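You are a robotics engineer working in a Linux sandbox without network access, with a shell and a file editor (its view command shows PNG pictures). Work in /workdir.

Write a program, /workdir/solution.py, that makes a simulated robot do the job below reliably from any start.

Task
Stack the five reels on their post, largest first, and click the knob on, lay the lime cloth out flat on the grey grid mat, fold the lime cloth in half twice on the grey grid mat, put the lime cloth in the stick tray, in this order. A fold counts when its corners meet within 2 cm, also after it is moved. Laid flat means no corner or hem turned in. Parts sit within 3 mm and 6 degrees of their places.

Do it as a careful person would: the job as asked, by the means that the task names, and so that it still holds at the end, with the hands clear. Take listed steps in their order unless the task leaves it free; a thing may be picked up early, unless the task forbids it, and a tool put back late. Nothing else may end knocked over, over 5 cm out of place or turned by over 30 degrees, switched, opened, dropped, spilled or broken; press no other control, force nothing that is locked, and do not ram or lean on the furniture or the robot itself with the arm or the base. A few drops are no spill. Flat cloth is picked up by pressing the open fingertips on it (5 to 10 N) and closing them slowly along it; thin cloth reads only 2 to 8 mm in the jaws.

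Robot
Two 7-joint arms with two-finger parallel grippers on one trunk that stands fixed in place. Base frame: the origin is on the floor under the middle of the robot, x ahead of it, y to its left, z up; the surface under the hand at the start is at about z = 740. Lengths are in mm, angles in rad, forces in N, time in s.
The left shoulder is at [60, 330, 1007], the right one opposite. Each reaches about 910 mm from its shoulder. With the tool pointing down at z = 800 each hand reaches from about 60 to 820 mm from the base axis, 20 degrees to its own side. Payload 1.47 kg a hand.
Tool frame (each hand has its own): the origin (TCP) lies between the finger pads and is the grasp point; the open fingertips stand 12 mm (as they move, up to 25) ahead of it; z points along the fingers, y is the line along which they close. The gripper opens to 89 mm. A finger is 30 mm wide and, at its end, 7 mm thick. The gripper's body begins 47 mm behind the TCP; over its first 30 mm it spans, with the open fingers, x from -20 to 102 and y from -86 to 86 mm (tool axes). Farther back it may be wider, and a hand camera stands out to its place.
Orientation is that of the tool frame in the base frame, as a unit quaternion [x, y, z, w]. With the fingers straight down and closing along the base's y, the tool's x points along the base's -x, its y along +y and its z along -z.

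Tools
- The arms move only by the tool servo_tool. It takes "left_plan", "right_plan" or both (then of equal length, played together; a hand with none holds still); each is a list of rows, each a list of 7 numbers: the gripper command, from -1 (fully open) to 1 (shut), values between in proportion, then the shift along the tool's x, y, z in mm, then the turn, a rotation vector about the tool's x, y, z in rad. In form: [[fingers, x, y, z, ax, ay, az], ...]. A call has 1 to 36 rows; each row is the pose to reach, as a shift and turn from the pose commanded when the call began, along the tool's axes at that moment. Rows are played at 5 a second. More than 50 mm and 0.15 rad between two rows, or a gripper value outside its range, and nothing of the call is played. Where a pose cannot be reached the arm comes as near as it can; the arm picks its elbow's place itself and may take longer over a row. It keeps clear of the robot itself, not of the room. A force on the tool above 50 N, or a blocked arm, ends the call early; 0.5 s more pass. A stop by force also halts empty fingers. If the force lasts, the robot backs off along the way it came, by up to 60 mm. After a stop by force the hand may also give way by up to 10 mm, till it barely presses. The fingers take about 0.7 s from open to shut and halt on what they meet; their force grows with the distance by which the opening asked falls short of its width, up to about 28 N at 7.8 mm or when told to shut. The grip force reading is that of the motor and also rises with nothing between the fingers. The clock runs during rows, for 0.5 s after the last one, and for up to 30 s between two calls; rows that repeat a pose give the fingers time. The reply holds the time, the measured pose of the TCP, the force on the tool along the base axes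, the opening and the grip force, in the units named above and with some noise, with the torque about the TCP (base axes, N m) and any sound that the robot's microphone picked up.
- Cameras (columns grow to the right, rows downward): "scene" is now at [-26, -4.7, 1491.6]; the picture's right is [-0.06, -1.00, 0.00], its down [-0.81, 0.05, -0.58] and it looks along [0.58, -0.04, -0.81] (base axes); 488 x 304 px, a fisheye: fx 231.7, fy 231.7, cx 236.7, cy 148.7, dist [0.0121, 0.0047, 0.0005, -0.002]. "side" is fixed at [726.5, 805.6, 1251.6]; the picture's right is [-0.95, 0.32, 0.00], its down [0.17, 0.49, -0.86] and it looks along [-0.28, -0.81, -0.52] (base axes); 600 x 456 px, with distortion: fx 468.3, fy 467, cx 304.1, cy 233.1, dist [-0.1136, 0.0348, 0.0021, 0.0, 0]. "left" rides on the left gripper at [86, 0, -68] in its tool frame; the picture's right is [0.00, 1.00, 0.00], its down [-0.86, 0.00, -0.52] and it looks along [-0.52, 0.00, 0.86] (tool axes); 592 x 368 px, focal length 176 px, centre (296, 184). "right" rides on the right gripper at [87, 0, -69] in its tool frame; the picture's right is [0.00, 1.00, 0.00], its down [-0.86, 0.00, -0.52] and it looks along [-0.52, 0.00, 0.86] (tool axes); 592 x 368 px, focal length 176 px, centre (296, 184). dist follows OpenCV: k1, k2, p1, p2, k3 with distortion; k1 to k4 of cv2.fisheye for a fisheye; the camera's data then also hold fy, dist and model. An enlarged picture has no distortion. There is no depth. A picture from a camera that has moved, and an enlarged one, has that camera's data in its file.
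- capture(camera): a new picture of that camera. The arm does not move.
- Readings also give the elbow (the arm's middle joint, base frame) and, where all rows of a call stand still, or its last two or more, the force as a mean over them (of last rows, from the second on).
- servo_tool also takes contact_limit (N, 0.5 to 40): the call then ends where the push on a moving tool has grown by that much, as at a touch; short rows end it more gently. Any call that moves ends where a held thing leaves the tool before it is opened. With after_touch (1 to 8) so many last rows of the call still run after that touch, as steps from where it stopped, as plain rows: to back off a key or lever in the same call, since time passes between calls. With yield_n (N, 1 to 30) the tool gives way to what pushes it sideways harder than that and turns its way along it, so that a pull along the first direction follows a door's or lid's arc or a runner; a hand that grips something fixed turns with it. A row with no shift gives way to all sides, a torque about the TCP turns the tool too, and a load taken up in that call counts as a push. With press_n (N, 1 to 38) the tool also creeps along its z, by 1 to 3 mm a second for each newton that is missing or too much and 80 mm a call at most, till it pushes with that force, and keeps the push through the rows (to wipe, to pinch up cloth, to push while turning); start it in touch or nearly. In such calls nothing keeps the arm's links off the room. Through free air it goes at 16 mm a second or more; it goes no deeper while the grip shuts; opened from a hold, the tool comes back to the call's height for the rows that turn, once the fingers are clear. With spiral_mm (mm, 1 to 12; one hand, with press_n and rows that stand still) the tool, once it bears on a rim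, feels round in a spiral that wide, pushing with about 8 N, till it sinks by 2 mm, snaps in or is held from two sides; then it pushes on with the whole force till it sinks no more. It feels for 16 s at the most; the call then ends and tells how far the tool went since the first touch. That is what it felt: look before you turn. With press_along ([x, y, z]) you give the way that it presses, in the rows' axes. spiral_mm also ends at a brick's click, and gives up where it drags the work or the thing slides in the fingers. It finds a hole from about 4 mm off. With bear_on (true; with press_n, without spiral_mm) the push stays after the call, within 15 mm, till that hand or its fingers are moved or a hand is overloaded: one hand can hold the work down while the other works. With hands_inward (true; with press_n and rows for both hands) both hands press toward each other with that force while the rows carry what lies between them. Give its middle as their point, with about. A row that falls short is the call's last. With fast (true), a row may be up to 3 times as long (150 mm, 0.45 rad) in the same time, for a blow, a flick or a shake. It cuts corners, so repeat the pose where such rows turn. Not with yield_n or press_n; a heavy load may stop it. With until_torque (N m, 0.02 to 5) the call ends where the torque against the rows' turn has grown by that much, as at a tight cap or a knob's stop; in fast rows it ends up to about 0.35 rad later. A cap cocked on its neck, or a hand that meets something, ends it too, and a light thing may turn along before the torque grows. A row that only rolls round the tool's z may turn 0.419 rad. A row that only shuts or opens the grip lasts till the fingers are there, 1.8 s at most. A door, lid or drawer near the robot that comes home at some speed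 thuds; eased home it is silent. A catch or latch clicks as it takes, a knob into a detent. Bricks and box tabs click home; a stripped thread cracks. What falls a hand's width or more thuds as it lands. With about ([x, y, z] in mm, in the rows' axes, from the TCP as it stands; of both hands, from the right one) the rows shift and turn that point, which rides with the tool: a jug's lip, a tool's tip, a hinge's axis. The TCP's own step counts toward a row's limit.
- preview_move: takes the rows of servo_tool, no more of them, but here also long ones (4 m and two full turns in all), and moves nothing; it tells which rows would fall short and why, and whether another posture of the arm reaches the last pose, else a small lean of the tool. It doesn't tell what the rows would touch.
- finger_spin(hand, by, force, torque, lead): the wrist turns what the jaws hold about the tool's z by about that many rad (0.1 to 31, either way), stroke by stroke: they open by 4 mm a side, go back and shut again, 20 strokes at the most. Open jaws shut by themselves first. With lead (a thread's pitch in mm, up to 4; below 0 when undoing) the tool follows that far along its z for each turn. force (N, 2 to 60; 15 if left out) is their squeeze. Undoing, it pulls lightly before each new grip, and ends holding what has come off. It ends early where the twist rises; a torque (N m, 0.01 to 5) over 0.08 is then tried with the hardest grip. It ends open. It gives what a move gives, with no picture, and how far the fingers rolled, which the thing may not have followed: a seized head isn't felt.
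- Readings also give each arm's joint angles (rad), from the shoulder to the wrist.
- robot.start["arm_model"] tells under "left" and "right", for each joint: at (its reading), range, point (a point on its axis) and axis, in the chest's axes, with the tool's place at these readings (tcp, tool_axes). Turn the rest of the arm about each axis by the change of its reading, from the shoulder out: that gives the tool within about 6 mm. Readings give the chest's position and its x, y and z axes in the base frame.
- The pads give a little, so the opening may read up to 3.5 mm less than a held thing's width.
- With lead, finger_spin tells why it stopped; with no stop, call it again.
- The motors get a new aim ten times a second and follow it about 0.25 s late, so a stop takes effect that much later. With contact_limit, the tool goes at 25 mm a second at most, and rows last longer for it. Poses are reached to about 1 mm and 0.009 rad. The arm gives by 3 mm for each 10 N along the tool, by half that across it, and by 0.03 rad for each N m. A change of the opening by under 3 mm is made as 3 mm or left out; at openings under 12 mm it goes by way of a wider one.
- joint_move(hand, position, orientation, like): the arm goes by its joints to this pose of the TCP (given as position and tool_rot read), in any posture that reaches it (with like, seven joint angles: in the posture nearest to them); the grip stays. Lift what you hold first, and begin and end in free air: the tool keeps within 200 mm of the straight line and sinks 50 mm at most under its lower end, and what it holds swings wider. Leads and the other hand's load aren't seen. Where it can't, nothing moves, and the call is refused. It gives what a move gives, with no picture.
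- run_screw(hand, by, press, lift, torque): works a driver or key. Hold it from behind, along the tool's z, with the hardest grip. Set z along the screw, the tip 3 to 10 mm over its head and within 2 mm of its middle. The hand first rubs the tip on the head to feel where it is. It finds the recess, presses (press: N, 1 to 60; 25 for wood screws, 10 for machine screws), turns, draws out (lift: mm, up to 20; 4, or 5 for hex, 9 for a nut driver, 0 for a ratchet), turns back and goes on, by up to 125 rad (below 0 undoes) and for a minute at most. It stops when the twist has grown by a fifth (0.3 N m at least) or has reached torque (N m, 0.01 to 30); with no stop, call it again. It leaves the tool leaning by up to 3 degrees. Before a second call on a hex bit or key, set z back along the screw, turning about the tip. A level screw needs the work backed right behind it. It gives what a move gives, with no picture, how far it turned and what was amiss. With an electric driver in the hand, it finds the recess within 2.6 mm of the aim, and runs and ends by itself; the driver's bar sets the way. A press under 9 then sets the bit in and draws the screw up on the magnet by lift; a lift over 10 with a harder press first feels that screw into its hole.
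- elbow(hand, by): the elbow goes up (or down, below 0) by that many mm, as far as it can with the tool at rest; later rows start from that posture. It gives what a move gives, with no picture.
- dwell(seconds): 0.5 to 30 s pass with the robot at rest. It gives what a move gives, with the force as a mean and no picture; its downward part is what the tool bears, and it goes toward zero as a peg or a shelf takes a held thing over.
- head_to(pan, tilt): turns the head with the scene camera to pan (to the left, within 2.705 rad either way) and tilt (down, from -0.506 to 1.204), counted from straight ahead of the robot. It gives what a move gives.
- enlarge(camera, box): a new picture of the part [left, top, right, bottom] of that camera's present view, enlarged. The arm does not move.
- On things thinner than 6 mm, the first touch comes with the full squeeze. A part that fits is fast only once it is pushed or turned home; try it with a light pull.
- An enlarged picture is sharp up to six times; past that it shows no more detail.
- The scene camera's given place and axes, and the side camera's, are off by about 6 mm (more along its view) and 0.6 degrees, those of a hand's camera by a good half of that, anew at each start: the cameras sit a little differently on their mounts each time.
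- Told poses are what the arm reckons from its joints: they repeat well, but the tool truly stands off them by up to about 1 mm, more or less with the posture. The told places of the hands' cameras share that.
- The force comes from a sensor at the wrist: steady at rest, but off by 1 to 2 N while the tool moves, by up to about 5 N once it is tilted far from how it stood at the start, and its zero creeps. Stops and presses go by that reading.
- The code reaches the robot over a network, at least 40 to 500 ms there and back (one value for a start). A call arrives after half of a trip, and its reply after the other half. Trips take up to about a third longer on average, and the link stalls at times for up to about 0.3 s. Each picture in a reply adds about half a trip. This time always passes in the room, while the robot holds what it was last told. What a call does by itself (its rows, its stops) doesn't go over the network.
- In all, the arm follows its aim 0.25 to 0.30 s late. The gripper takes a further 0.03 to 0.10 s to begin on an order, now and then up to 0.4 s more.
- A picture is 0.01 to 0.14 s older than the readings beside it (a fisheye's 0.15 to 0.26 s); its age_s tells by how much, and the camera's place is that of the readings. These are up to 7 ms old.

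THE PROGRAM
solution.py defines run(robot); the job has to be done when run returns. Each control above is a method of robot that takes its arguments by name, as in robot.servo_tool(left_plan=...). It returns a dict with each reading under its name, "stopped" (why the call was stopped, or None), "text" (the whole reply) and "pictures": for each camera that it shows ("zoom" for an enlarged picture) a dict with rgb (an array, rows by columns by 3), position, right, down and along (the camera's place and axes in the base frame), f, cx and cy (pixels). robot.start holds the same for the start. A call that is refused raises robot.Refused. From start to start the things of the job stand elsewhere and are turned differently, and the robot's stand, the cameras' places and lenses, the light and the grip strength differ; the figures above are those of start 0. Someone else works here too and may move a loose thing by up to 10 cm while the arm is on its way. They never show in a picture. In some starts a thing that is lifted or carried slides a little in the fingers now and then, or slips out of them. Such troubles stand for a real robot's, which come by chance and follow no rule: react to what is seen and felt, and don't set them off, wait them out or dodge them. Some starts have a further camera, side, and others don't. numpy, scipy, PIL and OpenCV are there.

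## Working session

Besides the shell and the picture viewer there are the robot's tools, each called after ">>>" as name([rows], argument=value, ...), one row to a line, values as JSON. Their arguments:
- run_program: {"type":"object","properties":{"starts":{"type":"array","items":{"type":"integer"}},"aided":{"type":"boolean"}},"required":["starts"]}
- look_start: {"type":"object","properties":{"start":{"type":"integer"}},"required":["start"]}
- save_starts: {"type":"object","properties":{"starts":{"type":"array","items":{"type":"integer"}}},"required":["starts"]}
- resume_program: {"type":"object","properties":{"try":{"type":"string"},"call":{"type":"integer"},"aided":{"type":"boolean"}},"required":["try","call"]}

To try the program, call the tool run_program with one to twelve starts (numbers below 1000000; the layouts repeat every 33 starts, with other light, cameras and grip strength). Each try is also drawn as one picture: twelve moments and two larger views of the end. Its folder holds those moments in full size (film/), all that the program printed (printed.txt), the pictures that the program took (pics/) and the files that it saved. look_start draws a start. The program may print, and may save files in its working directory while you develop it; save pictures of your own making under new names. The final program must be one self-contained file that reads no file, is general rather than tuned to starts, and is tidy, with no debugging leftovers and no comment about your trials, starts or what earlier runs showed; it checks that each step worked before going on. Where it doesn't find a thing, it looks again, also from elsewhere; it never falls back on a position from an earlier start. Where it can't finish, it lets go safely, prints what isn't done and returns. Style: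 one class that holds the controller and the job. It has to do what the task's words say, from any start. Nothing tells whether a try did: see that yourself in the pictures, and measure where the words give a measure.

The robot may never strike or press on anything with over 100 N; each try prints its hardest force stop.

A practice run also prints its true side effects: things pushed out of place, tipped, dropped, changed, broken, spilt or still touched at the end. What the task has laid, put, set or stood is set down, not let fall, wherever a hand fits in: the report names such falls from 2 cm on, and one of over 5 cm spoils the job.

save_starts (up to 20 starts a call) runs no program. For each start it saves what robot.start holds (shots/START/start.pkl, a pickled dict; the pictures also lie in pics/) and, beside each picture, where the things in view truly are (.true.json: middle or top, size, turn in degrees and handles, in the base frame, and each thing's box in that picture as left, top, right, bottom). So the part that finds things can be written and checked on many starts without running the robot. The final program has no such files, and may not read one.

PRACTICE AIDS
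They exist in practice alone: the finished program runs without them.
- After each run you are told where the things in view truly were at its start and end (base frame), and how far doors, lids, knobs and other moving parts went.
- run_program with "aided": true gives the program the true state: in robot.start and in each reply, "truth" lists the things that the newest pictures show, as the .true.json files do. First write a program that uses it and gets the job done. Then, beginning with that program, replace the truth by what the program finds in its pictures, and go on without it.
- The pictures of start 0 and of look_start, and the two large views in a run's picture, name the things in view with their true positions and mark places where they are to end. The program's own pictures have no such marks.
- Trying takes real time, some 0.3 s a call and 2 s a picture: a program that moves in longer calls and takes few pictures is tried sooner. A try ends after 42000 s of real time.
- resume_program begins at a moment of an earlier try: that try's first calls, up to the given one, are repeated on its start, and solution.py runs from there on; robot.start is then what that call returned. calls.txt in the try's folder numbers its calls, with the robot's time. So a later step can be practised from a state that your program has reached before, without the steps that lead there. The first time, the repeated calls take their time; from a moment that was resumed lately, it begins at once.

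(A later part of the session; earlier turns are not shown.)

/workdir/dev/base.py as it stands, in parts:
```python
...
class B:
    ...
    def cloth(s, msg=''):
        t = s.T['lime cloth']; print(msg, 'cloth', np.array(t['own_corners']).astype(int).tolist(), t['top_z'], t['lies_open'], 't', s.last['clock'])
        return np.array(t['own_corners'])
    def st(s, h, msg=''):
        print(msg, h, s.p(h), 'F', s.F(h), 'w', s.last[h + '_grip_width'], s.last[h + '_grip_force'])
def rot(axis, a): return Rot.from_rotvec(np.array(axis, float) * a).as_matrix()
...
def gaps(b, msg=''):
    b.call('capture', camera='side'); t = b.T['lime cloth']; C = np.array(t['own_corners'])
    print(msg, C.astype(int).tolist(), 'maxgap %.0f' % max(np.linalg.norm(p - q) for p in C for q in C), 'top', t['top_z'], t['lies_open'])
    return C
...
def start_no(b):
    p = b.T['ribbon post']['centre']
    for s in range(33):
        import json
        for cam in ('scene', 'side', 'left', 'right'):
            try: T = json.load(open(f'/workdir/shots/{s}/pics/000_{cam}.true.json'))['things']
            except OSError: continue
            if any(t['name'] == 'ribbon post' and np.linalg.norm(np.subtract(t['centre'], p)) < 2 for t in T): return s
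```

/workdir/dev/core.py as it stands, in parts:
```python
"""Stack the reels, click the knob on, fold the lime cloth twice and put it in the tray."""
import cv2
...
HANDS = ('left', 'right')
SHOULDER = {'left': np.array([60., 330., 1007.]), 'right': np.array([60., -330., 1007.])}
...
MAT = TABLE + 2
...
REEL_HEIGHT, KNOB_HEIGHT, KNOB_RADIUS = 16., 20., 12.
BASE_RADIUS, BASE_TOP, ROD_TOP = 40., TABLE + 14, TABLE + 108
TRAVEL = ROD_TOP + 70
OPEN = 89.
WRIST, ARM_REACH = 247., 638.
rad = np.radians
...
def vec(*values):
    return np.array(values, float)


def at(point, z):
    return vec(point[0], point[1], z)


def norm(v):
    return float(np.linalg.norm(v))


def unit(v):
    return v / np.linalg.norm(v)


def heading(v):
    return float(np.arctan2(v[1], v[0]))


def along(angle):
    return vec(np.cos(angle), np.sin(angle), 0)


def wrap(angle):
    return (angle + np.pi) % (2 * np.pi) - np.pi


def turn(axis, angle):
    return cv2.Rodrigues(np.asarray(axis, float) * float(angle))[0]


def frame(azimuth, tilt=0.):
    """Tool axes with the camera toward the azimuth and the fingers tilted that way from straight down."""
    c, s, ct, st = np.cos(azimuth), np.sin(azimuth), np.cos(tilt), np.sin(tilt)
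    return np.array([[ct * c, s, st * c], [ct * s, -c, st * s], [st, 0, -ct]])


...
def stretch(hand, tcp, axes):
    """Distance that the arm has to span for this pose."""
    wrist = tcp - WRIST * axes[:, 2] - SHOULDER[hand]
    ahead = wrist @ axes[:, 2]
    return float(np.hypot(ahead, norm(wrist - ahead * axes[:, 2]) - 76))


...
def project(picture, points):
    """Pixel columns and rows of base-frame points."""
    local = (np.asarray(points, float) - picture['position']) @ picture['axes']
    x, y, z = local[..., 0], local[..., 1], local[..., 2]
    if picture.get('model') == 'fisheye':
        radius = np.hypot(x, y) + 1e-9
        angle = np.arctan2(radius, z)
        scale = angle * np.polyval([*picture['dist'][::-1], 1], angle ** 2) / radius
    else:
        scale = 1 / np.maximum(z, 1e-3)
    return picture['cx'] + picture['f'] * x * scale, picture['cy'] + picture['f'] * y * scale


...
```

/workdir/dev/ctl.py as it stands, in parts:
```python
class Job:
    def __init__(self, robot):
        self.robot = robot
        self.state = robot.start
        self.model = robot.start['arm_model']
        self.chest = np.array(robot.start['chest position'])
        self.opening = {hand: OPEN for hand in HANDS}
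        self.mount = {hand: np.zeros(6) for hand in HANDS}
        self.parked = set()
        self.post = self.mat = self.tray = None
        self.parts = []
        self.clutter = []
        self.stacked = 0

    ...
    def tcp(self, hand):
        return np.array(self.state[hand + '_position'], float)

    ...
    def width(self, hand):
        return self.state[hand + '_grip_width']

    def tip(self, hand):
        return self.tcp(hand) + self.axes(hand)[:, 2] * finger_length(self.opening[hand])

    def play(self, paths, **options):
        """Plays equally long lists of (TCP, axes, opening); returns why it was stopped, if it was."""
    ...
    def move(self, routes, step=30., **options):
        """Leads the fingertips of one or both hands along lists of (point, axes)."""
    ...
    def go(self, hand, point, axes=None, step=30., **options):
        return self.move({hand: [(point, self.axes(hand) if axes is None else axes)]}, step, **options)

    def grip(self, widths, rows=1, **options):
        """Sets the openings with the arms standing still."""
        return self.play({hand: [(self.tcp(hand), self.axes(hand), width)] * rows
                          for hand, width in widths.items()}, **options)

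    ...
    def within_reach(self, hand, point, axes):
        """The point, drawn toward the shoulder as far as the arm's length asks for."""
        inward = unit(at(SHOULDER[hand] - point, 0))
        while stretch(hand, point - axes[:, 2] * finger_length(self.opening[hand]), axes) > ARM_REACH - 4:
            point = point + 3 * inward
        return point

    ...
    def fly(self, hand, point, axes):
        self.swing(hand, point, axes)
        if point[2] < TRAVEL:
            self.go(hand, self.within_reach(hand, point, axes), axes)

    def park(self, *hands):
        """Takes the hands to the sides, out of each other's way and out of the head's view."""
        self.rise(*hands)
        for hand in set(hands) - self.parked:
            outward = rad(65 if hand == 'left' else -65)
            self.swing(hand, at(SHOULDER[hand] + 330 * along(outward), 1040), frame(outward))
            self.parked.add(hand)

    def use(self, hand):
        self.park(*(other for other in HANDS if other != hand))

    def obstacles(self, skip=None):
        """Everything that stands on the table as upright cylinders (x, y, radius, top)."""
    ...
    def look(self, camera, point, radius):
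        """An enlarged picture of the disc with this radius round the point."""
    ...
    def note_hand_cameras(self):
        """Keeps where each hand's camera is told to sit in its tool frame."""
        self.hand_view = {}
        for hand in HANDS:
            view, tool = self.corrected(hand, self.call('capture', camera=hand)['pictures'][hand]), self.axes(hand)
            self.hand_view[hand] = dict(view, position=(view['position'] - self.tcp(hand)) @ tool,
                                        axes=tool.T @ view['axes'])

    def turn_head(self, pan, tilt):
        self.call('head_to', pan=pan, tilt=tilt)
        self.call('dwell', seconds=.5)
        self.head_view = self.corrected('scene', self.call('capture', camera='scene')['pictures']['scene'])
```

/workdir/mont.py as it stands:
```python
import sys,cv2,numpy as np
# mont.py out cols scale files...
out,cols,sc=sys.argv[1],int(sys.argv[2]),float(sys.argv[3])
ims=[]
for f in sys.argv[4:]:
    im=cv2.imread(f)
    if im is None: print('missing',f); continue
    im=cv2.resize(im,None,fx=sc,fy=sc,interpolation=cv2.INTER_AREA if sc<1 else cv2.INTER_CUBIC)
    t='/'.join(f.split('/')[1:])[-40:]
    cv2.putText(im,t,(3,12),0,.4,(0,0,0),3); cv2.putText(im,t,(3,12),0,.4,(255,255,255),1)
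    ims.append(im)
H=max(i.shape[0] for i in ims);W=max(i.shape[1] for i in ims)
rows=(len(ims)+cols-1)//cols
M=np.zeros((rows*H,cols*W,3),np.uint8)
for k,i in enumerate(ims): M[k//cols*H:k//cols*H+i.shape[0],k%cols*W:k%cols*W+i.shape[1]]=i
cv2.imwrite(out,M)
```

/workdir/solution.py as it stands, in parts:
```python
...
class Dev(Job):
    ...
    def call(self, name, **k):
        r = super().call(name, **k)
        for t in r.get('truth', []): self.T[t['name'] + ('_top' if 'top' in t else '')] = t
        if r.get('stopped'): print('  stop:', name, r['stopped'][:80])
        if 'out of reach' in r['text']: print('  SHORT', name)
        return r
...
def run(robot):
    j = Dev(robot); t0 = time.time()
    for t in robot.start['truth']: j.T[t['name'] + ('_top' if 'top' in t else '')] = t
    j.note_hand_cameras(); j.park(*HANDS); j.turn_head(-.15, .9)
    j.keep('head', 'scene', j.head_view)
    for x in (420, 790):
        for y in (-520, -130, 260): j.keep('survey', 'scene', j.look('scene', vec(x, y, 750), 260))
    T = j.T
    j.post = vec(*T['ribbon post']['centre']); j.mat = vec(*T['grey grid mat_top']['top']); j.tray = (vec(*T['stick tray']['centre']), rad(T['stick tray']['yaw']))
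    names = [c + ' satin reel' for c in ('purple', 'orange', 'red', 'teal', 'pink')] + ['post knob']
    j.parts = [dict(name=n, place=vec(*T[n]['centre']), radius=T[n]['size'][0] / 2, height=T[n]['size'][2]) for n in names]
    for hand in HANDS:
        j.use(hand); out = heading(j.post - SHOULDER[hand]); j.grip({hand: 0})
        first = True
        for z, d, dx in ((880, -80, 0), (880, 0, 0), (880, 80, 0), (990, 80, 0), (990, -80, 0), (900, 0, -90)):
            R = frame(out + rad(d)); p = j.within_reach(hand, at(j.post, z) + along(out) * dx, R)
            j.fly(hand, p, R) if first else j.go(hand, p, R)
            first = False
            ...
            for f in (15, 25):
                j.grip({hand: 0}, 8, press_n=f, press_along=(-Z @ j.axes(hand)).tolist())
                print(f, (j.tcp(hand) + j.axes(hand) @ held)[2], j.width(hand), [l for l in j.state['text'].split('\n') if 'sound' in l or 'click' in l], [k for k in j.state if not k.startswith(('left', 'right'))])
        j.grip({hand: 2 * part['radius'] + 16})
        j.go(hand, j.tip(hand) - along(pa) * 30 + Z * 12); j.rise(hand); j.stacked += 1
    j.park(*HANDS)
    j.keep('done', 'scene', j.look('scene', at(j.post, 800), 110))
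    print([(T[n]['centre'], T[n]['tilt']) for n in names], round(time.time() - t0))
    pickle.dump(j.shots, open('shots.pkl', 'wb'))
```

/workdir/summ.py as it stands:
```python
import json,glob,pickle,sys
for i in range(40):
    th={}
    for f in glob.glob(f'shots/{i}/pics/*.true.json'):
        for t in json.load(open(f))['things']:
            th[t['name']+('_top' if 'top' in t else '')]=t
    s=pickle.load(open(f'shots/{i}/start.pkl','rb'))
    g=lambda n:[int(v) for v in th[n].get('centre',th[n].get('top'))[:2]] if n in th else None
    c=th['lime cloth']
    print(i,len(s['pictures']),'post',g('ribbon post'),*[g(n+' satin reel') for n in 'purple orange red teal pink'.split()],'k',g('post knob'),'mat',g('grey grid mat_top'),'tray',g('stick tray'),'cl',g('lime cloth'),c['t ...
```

View /workdir/pics/m.png

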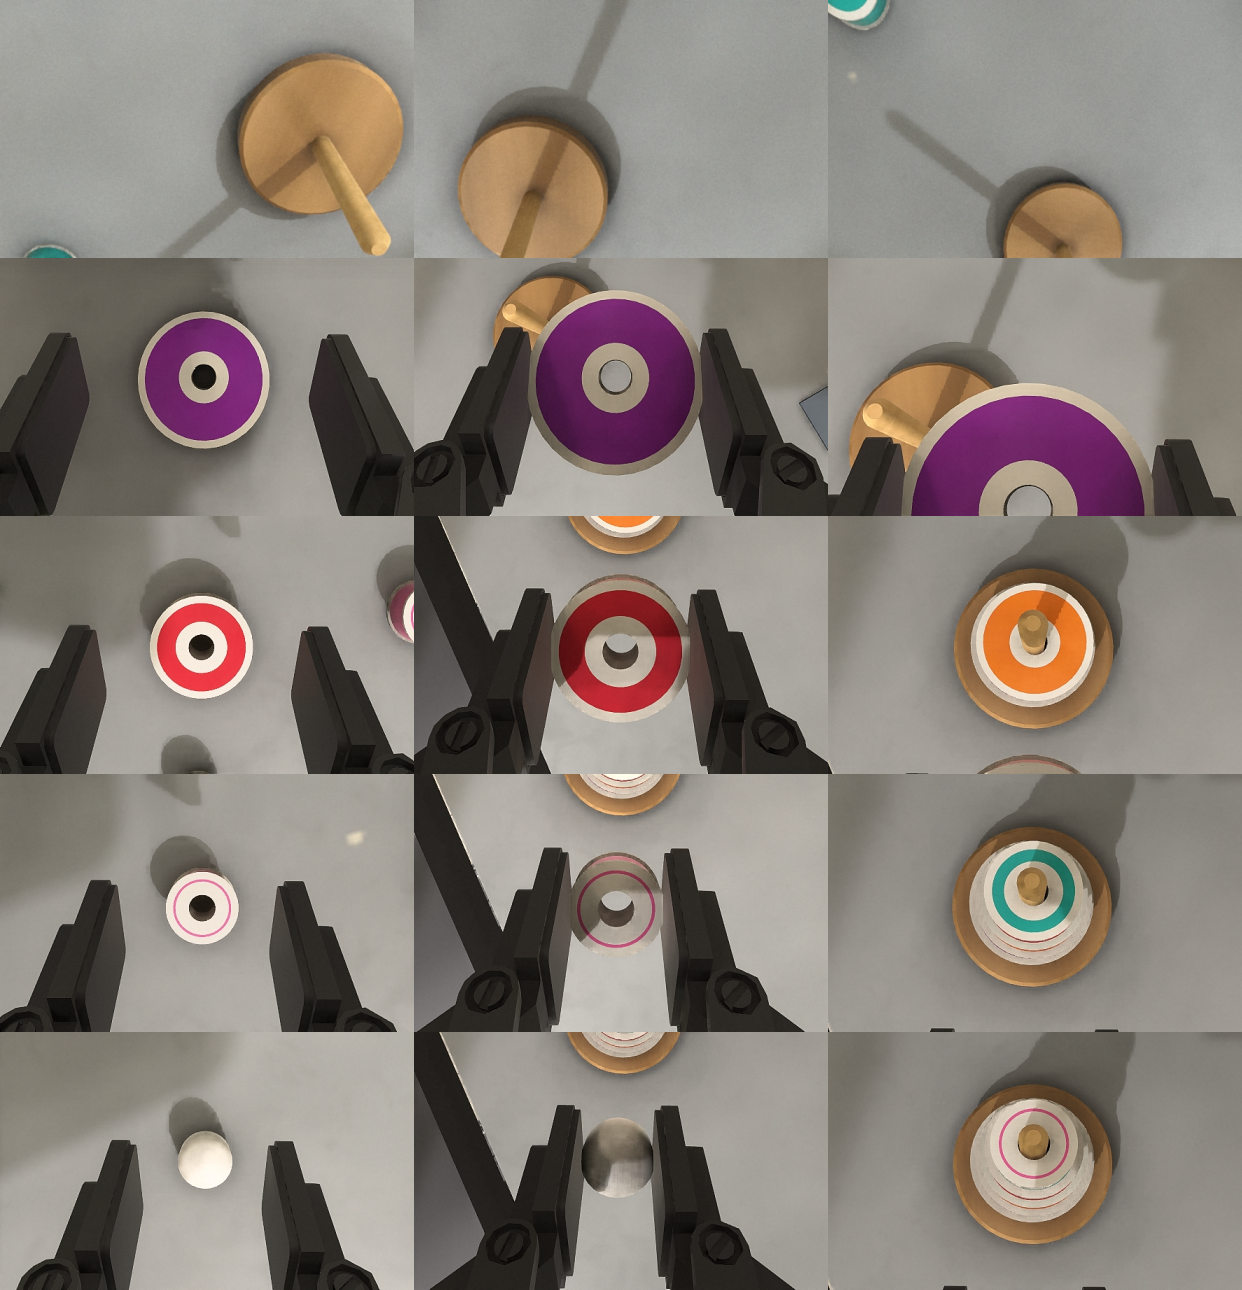

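```bash
cd /workdir && ls runs/032_start9 runs/033_start9 && cat runs/032_start9/printed.txt runs/033_start9/printed.txt && python3 mont.py pics/m.png 3 .75 runs/032_start9/v0[1-5]*.png runs/033_start9/v0[1-6]*.png
```

```text
runs/032_start9:
calls.txt
film
film.png
pics
printed.txt
solution.py
v01_up.png
v02_hem.png
v03_shut.png
v04_up.png
v05_rel.png

runs/033_start9:
calls.txt
film
film.png
pics
printed.txt
solution.py
v01_turned.png
v02_shut.png
v03_up.png
v04_mid.png
v05_rel.png
v06_rel.png
 [[547, 34, 743], [590, -266, 743], [891, -228, 741], [848, 71, 745]] maxgap 432 top 745.0 1.0
-3 0 10 2 50
squared [[505, 63, 743], [520, -240, 743], [820, -231, 743], [807, 69, 745]] maxgap 431 top 745.0 1.0
press right [ 670.3 -211.6  767.3] F [-1.7 -0.2  7.4] w 40.9 1.4
press left [655.7  40.  768.4] F [-1.   1.2  6.5] w 40.9 0.8
shut right [ 671.4 -211.7  767.8] F [-1.6 -0.8  7.2] w 2.1 23.7
shut left [655.9  39.9 769.5] F [-0.4  0.6  7.6] w 3.8 3.4
up left [495.6  36.7 913.1] F [-0.1 -0.1 -0.1] w 2.1 24.0
up right [ 511.4 -216.5  913.4] F [ 0.   0.  -0.1] w 2.1 24.0
up [[477, 64, 753], [493, -238, 755], [502, -241, 752], [487, 58, 756]] maxgap 306 top 903.0 0.1
fold1 [[513, 61, 743], [530, -241, 743], [532, -242, 743], [527, 60, 743]] maxgap 304 top 757.0 0.52
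top longer by 13.95432265366878 1.9622749190480404
turned [[813, 58, 743], [510, 51, 743], [509, 49, 743], [811, 45, 743]] maxgap 304 top 758.0 0.53
press right [663.  -80.5 767.1] F [-0.8 -1.3  7.1] w 50.4 0.5
press left [661.4  42.6 768.2] F [-1.1  1.7  7.9] w 50.4 1.5
shut right [663.7 -79.9 769.5] F [ 0.3 -0.1  7.8] w 4.9 3.6
shut left [661.7  41.8 770. ] F [-0.5 -0.4  7.3] w 5.6 4.5
shut [[799, 49, 744], [530, 48, 743], [533, 50, 743], [792, 39, 743]] maxgap 269 top 768.0 0.45
up left [503.5  41.  910.2] F [-0.1  0.3  0.1] w 5.2 4.5
up right [505.2 -79.9 908.9] F [-0.1  0.  -0.2] w 2.8 23.5
up [[508, 43, 747], [485, 31, 753], [486, 30, 747], [497, 29, 749]] maxgap 27 top 903.0 0.08
fold2 [[526, 43, 743], [515, 41, 745], [511, 37, 744], [519, 26, 743]] maxgap 18 top 771.0 0.28
353.4539659023285
 [[526, 43, 743], [515, 41, 745], [511, 37, 744], [519, 26, 743]] maxgap 18 top 771.0 0.28
off left [ -2.5   0.2 -43. ]
turned [[609, -75, 743], [608, -78, 745], [612, -86, 744], [624, -85, 743]] maxgap 18 top 770.0 0.27
[694. -20. 746.]
press left [693.6  42.5 768.3] F [-2.  1.  4.] w 44.4 0.0
shut left [695.3  41.  770.4] F [ 1.1 -0.6  6.9] w 2.8 24.4
up left [702.   93.  836.9] F [0.  0.4 0.4] w 2.4 23.9
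 [[634, -4, 743], [637, 7, 745], [642, -13, 745], [650, -13, 744]] maxgap 24 top 836.0 0.19
 [[681, 141, 757], [688, 152, 754], [695, 140, 767], [698, 139, 766]] maxgap 20 top 819.0 0.2
rel [[687, 177, 745], [692, 191, 748], [700, 173, 748], [703, 171, 747]] maxgap 23 top 776.0 0.27
159.16691613197327
```

View /workdir/pics/m.png

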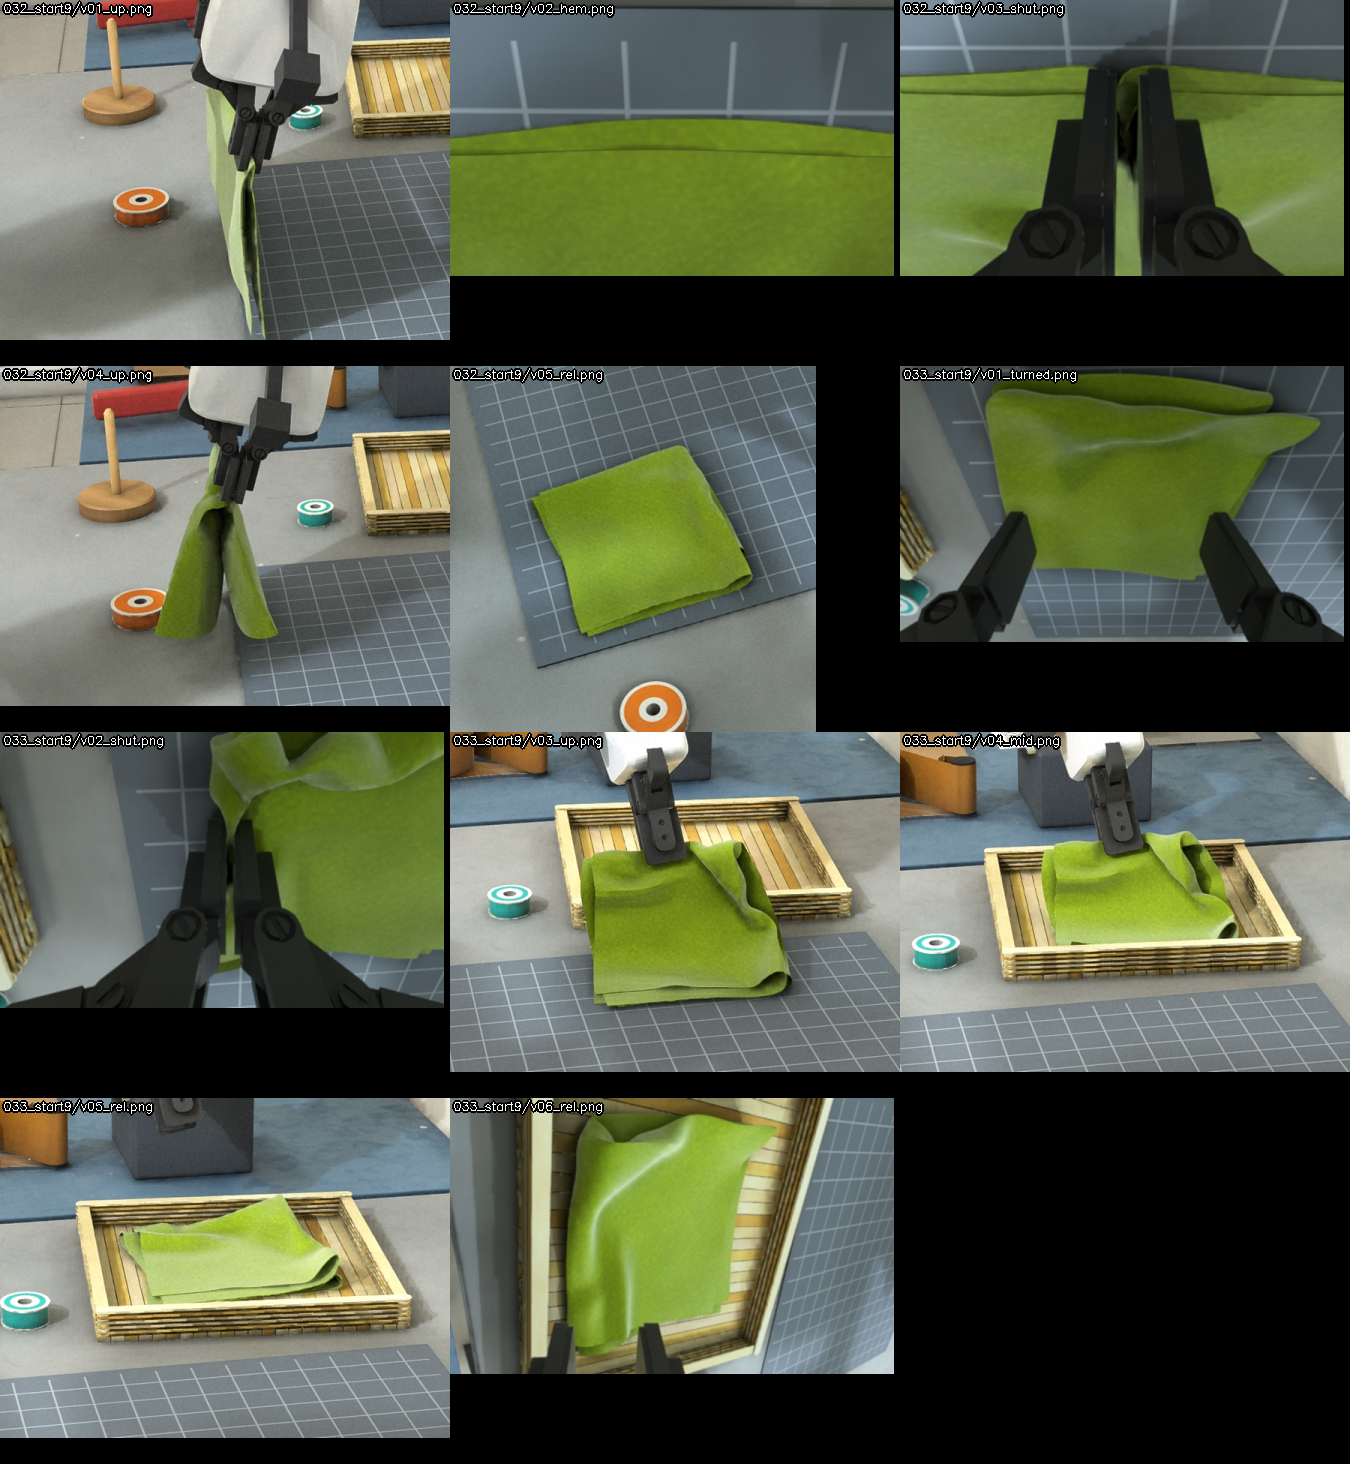

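```bash
cd /workdir && python3 summ.py | cut -c1-230 | head -36; python3 - <<'E'
import pickle
m=pickle.load(open('/workdir/shots/0/start.pkl','rb'))['arm_model']
print(m['left']['range'],m['right']['range'])
E
```

```text
0 4 post [324, 98] [602, -403] [531, 229] [585, -292] [460, 216] [362, -7] k [659, -323] mat [635, -55] tray [735, 290] cl [669, -48] 745.0 1.0
1 4 post [320, 19] [489, -420] [509, 211] [342, -217] [457, 135] [877, -324] k [602, -418] mat [635, -155] tray [695, 172] cl [573, -147] 745.0 1.0
2 4 post [384, -170] [307, -349] [490, 60] [589, -554] [443, 199] [457, -470] k [522, -535] mat [635, -205] tray [724, 145] cl [649, -202] 744.0 1.0
3 4 post [318, 161] [535, -385] [374, -50] [377, -178] [489, 247] [544, -313] k [877, -278] mat [635, -55] tray [666, 278] cl [628, -20] 745.0 1.0
4 4 post [370, 16] [389, -351] [294, 137] [364, -437] [494, 170] [770, -414] k [595, -442] mat [635, -155] tray [718, 174] cl [602, -122] 745.0 1.0
5 4 post [408, 219] [378, -79] [379, 120] [580, -289] [470, 330] [663, -311] k [464, -327] mat [635, -55] tray [662, 279] cl [646, -69] 745.0 1.0
6 4 post [398, -103] [788, -332] [409, 265] [673, -346] [427, 341] [486, -306] k [426, -321] mat [635, -55] tray [697, 289] cl [629, -31] 744.0 1.0
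7 4 post [380, 125] [544, -413] [396, 324] [418, -192] [319, 295] [690, -275] k [479, -295] mat [635, -55] tray [597, 295] cl [647, -50] 745.0 1.0
8 4 post [460, 185] [621, -325] [367, 30] [489, -325] [468, 303] [399, -233] k [751, -301] mat [635, -55] tray [675, 275] cl [650, -61] 745.0 1.0
9 4 post [397, 255] [553, -371] [419, 4] [310, -262] [595, 181] [894, -367] k [711, -328] mat [685, -105] tray [765, 238] cl [724, -100] 745.0 1.0
10 4 post [490, 196] [881, -187] [434, 331] [532, -321] [381, 236] [328, -296] k [612, -310] mat [635, -55] tray [695, 291] cl [673, -8] 762.0 1.0
11 4 post [400, -76] [562, -356] [384, 322] [415, -263] [472, 186] [523, -429] k [574, -419] mat [635, -55] tray [666, 280] cl [633, -75] 745.0 1.0
12 4 post [369, 263] [910, -260] [368, 34] [574, -345] [465, 340] [588, -447] k [501, -344] mat [635, -55] tray [674, 273] cl [661, -49] 745.0 1.0
13 4 post [399, -134] [419, -249] [417, 132] [515, -453] [464, 47] [789, -433] k [406, -320] mat [685, -155] tray [713, 173] cl [667, -174] 745.0 1.0
14 4 post [432, -61] [720, -356] [491, 296] [445, -195] [407, 168] [396, -300] k [638, -350] mat [685, -55] tray [715, 250] cl [672, -57] 784.0 0.45
15 4 post [496, 49] [361, -335] [366, 72] [579, -579] [358, -22] [446, -433] k [632, -435] mat [635, -205] tray [732, 137] cl [601, -227] 745.0 1.0
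16 4 post [441, 197] [856, -390] [402, 66] [355, -183] [544, 325] [520, -343] k [662, -358] mat [685, -105] tray [766, 254] cl [739, -88] 745.0 1.0
17 4 post [361, -120] [393, -262] [491, 93] [664, -471] [390, 224] [461, -257] k [433, -359] mat [685, -205] tray [739, 141] cl [677, -177] 745.0 1.0
18 4 post [446, -254] [573, -582] [359, -8] [705, -574] [565, 114] [472, -477] k [585, -464] mat [685, -255] tray [735, 70] cl [689, -234] 745.0 1.0
19 4 post [381, -161] [400, -346] [400, 155] [386, -506] [487, 138] [623, -517] k [659, -446] mat [635, -205] tray [733, 136] cl [635, -229] 745.0 1.0
20 4 post [435, 60] [653, -374] [523, 171] [356, -84] [445, 289] [861, -256] k [352, -408] mat [635, -105] tray None cl [658, -146] 745.0 1.0
21 4 post [347, 21] [508, -354] [338, 195] [355, -192] [517, 346] [639, -334] k [577, -296] mat [635, -55] tray [736, 294] cl [607, -84] 745.0 1.0
22 4 post [395, -245] [550, -499] [385, -111] [405, -333] [381, 47] [481, -330] k [720, -520] mat [685, -255] tray [773, 78] cl [691, -236] 745.0 1.0
23 4 post [498, 167] [648, -529] [436, -114] [330, -198] [410, 65] [701, -427] k [373, -319] mat [635, -155] tray [689, 183] cl [638, -185] 745.0 1.0
24 4 post [403, 239] [418, -137] [428, 348] [392, -28] [502, 220] [402, -341] k [612, -297] mat [635, -55] tray None cl [647, -66] 745.0 1.0
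25 4 post [421, 17] [843, -373] [486, 150] [452, -397] [374, 204] [459, -284] k [685, -377] mat [685, -105] tray [731, 225] cl [698, -117] 745.0 1.0
26 4 post [398, -158] [882, -304] [383, 9] [321, -265] [494, 87] [550, -495] k [729, -546] mat [635, -205] tray [676, 125] cl [655, -234] 745.0 1.0
27 4 post [396, -38] [541, -501] [464, 53] [727, -457] [432, 162] [394, -276] k [580, -425] mat [635, -205] tray [657, 69] cl [622, -207] 784.0 0.45
28 4 post [381, -201] [841, -571] [320, -40] [899, -433] [495, 13] [768, -547] k [696, -520] mat [635, -255] tray [665, 82] cl [671, -199] 744.0 1.0
29 4 post [392, -116] [568, -551] [402, -4] [398, -257] [495, 47] [496, -475] k [902, -314] mat [635, -205] tray [687, 145] cl [683, -212] 745.0 1.0
30 4 post [320, 111] [639, -431] [483, 193] [316, -353] [500, 93] [910, -239] k [376, -368] mat [635, -155] tray None cl [630, -120] 745.0 1.0
31 4 post [545, 182] [739, -493] [403, 109] [575, -569] [537, 75] [432, -204] k [442, -432] mat [685, -205] tray None cl [716, -242] 745.0 1.0
32 4 post [347, -137] [556, -634] [523, 72] [402, -248] [391, -22] [353, -329] k [417, -426] mat [635, -255] tray [742, 65] cl [610, -283] 745.0 1.0
33 4 post [324, 98] [602, -403] [531, 229] [585, -292] [460, 216] [362, -7] k [659, -323] mat [635, -55] tray None cl [669, -48] 745.0 1.0
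34 4 post [320, 19] [489, -420] [509, 211] [342, -217] [457, 135] [877, -324] k [602, -418] mat [635, -155] tray [695, 172] cl [573, -147] 745.0 1.0
35 4 post [384, -170] [307, -349] [490, 60] [589, -554] [443, 199] [457, -470] k [522, -535] mat [635, -205] tray None cl [649, -202] 744.0 1.0
[[-3.05433, 3.05433], [-2.02458, 2.05949], [-3.05433, 3.05433], [-0.05236, 3.15905], [-3.05433, 3.05433], [-1.65806, 3.10669], [-3.05433, 3.05433]] [[-3.05433, 3.05433], [-2.02458, 2.05949], [-3.05433, 3.05433], [-0.05236, 3.15905], [-3.05433, 3.05433], [-1.65806, 3.10669], [-3.05433, 3.05433]]
```

```bash
cd /workdir && sed -i 's/BASE_RADIUS, BASE_TOP, ROD_TOP = 40., TABLE + 14, TABLE + 108/BASE_RADIUS, BASE_TOP, ROD_TOP = 40., TABLE + 16, TABLE + 108/' dev/core.py
cat > dev/cloth.py <<'E'

    # ---- cloth

    def drag(self, hand, start, stops, layers=1):
        """Presses the open fingertips lightly on the cloth and leads it through the stops (point, turn so far)."""
        turns = [angle for _, angle in stops] + [0]
        azimuth = heading(start - SHOULDER[hand]) - (max(turns) + min(turns)) / 2
        self.use(hand)
        self.fly(hand, at(start, MAT + 45), frame(azimuth))
        self.grip({hand: OPEN})
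        self.go(hand, at(start, MAT + 3 + 2 * layers), frame(azimuth))
        self.grip({hand: OPEN}, 4, press_n=4)
        for point, angle in stops:
            self.move({hand: [(at(point, self.tip(hand)[2]), frame(azimuth + angle))]}, 12, press_n=4)
        self.go(hand, self.tip(hand) + 45 * Z)

    def pinch(self, grips, width, force, steps, layers=1):
        """Gathers a ridge of cloth with each hand at its (point, axes)."""
        for hand, (point, axes) in grips.items():
            self.fly(hand, at(point, MAT + 45), axes)
        self.grip(dict.fromkeys(grips, width))
        self.move({hand: [(at(point, MAT + 3 + 2 * layers + 15 * abs(axes[2, 0])), axes)]
                   for hand, (point, axes) in grips.items()})
        self.grip(dict.fromkeys(grips, width), 4, press_n=force)
        openings = [*np.linspace(width, 14, steps + 1)[1:], 0, 0]
        self.play({hand: [(self.tcp(hand), self.axes(hand), opening) for opening in openings] for hand in grips},
                  press_n=force)
E
cat > dev/aid.py <<'E'
import pickle, time, json
from PIL import Image
np.set_printoptions(precision=1, suppress=True, linewidth=200)
class Dev(Job):
    T = {}; shots = []; n = 0
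    def __init__(self, robot):
        super().__init__(robot); self.t0 = time.time()
        if self.model is None: self.model = pickle.load(open('/workdir/shots/0/start.pkl', 'rb'))['arm_model']
        for t in robot.start.get('truth', []): self.T[t['name'] + ('_top' if 'top' in t else '')] = t
        for h in HANDS:
            if robot.start[h + '_grip_width'] < 80: self.opening[h] = robot.start[h + '_grip_width'] if robot.start[h + '_grip_width'] > 10 else 0
    def call(self, name, **k):
        r = super().call(name, **k)
        for t in r.get('truth', []): self.T[t['name'] + ('_top' if 'top' in t else '')] = t
        if r.get('stopped'): print('  stop:', name, r['stopped'][:80])
        if 'out of reach' in r['text']: print('  SHORT', name, [l for l in r['text'].split('\n') if 'out of reach' in l][0][:100])
        return r
    def keep(self, tag, cam, pic):
        self.shots.append(dict(tag=tag, cam=cam, pic=pic, T=dict(self.T), tcp=self.tcp(cam) if cam in HANDS else None, tool=self.axes(cam) if cam in HANDS else None))
        self.n += 1; Image.fromarray(pic['rgb']).save('v%02d_%s.png' % (self.n, tag.replace(' ', '_')))
        pickle.dump(self.shots, open('shots.pkl', 'wb'))
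    def side(self, P, size, tag):
        c = self.robot.start['pictures'].get('side')
        if c is None: return
        d = P - c['position']; x, y, z = d @ c['right'], d @ c['down'], d @ c['along']
        u, v, half = c['cx'] + c['f'] * x / z, c['cy'] + c['f'] * y / z, c['f'] * size / 2 / norm(d)
        z = self.call('enlarge', camera='side', box=[int(max(u - half, 0)), int(max(v - half * .7, 0)), int(min(u + half, 600)), int(min(v + half * .7, 456))])['pictures']['zoom']
        self.n += 1; Image.fromarray(z['rgb']).save('v%02d_%s.png' % (self.n, tag))
    def C(self, msg=None, fresh=True):
        if fresh: self.call('capture', camera='side' if 'side' in self.robot.start['pictures'] else 'scene')
        t = self.T['lime cloth']; C = np.array(t['own_corners'])
        if msg: print(msg, C.astype(int).tolist(), 'gap %.0f' % max(norm(p - q) for p in C for q in C), 'top', t['top_z'], t['lies_open'])
        return C
    def aided_scene(self):
        self.note_hand_cameras(); self.park(*HANDS); self.turn_head(-.15, .9); T = self.T
        self.post = vec(*T['ribbon post']['centre']); self.mat = vec(*T['grey grid mat_top']['top']); self.tray = (vec(*T['stick tray']['centre']), rad(T['stick tray']['yaw']))
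        names = [c + ' satin reel' for c in ('purple', 'orange', 'red', 'teal', 'pink')] + ['post knob']
        self.parts = [dict(name=n, place=vec(*T[n]['centre']), radius=T[n]['size'][0] / 2, height=T[n]['size'][2]) for n in names if n in T]
    def layout(self):
        best = []
        for s in range(33):
            e = []
            for cam in ('scene', 'side', 'left', 'right'):
                try: T = json.load(open(f'/workdir/shots/{s}/pics/000_{cam}.true.json'))['things']
                except OSError: continue
                e += [norm(np.subtract(t['centre'], self.T[t['name']]['centre'])) for t in T if 'reel' in t['name'] and t['name'] in self.T]
            best.append((np.median(e), s))
        return min(best)[1]
    def st(self, msg): print(msg, *['%s %.1f/%.0f' % (h[0], self.width(h), self.state[h + '_grip_force']) for h in HANDS])
E
sed -i "s/self.model = robot.start\['arm_model'\]/self.model = robot.start.get('arm_model')/" dev/core.py
cat > dev/e22.py <<'E'
def cloth_axes(C):
    ex = unit(at(C[3] + C[2] - C[0] - C[1], 0)); return ex, np.cross(Z, ex), heading(ex)
def spin_spot(j):
    cyl = j.obstacles(); best = []
    for dx in range(-40, 61, 10):
        for dy in range(-80, 41, 10):
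            p = j.mat + vec(dx, dy, 0)
            if stretch('right', at(p, 765), frame(0)) > ARM_REACH - 5: continue
            room = (np.linalg.norm(cyl[:, :2] - p[:2], axis=1) - cyl[:, 2]).min()
            best.append((min(room, 225) - .1 * np.hypot(dx, dy), dx, dy))
    return j.mat + vec(*max(best)[1:], 0)
def lay(j, ex, xh, H, lean, stroke, tag):
    ey = np.cross(Z, ex); P = {h: j.tip(h) for h in HANDS}; R = {h: j.axes(h) for h in HANDS}
    s0 = xh - (P['left'][0] + P['right'][0]) / 2
    def way(*pts, step=12): j.move({h: [(at(P[h] + ex * s, MAT + z), turn(ey, -rad(t)) @ R[h]) for s, z, t in pts] for h in HANDS}, step)
    way((0, 60, 0), (0, H - 10, 15), (0, H + 25, 25), (s0 + 55, H + 22, 35)); j.st('up'); C = j.C('up')
    way((s0 + 35, H + 8, 35), (s0 - 25, H - 15, 35), (s0 - 65, H - 50, 35), (s0 - H + 15, 28, lean), (s0 - H - 15, 9, lean))
    j.C('down'); j.side((j.tip('left') + j.tip('right')) / 2 + ex * 60, 330, tag + 'down')
    j.grip(dict.fromkeys(HANDS, 18))
    j.move({h: [(j.tip(h) - ex * stroke, j.axes(h)), (j.tip(h) - ex * stroke - j.axes(h)[:, 2] * 50, j.axes(h))] for h in HANDS}, 15)
def over(j, hand, c, tag, r=190):
    az = heading(c - SHOULDER[hand]); R = frame(az, rad(30)); j.use(hand)
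    j.fly(hand, at(c, MAT + 170) - along(az) * 60, R); j.keep(tag, hand, j.look(hand, at(c, MAT), r))
def run(robot):
    j = Dev(robot); j.aided_scene(); mat = j.mat
    lean, stroke, pitch2, OVER, W2 = PAR[j.layout()]; print('layout', j.layout(), PAR[j.layout()])
    C = j.C('start'); over(j, 'right', C.mean(0), 'start', 230); ex, ey, a = cloth_axes(C)
    p = spin_spot(j); da = np.pi - a
    j.drag('right', j.within_reach('right', at(C.mean(0), MAT), frame(0)), [(p, 0), (p, da), (mat + vec(-15, 20, 0), da)])
    over(j, 'right', mat + vec(-15, 20, 0), 'squared')
    C = j.C('squared', 0); ex, ey, a = cloth_axes(C); ex, ey, a = -ex, -ey, wrap(a + np.pi)
    P = {'left': (C[1] + C[2]) / 2 - ey * 24, 'right': (C[0] + C[3]) / 2 + ey * 28}
    xh = mat[0] + 10
    for pitch in range(0, 40, 2):
        Rl = frame(a - np.pi / 2, rad(pitch)); Rs = turn(ey, -rad(35)) @ Rl
        if max(stretch('left', at(P['left'], 747) - Rl[:, 2] * 22, Rl), stretch('left', vec(xh + 55, P['left'][1], MAT + 160) - Rs[:, 2] * 24, Rs)) < ARM_REACH - 2: break
    print('pitch', pitch)
    j.pinch({'right': (P['right'], frame(a - np.pi / 2)), 'left': (P['left'], Rl)}, 40, 7, 4); j.st('shut')
    lay(j, ex, xh, 136, lean, stroke, 'f1')
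    C = j.C(); ey = unit(at(C[1] + C[2] - C[0] - C[3], 0)); ex = np.cross(ey, Z); a = heading(ex); c = C.mean(0) - ex * 72
    over(j, 'right', c, 'strip'); C = j.C('fold1', 0)
    print('TOP LONGER L %.0f R %.0f' % ((C[1] - C[2]) @ ex, (C[0] - C[3]) @ ex), 'lateral %.0f %.0f' % ((C[1] - C[2]) @ ey, (C[0] - C[3]) @ ey))
    goal = vec(mat[0] - 15, min(mat[1] + 85, -20), 0)
    j.drag('right', c, [(mat, 0), (mat, np.pi / 2 - a), (goal, np.pi / 2 - a)], 2)
    over(j, 'right', goal, 'turned'); C = j.C('turned', 0)
    ex = unit(at(C[0] + C[3] - C[1] - C[2], 0)); ey = np.cross(Z, ex); a = heading(ex)
    hem = (C[2] + C[3]) / 2 + ey * 6
    R = {'left': frame(a + np.pi / 2, rad(-pitch2)), 'right': frame(a - np.pi / 2, rad(-6))}
    P = {'left': hem - ey * (15 - OVER), 'right': C.mean(0) - ey * 128}
    j.pinch({h: (P[h], R[h]) for h in ('right', 'left')}, W2, 8, 6, 2); j.st('shut')
    j.keep('shut2', 'left', j.look('left', j.tip('left'), 50))
    lay(j, ex, xh, 161 - W2 / 2, lean, stroke, 'f2')
    C = j.C(); over(j, 'right', C.mean(0) - ex * 75 - ey * 75, 'pack', 130); C = j.C('fold2', 0)
    print('REL', ((C - C.mean(0)) @ np.c_[ex, ey]).round().astype(int).tolist(), round(time.time() - j.t0))
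PAR = {3: (25, 0, 10, 0, 50), 5: (50, 0, 10, -2, 50), 11: (25, 15, 10, 0, 56), 21: (50, 15, 10, -2, 56), 1: (38, 0, 6, 0, 50), 23: (38, 8, 6, -2, 50)}
E
cat dev/core.py dev/ctl.py dev/cloth.py dev/aid.py dev/e22.py > solution.py; python3 -c "import solution"
```

```text
(no output)
```

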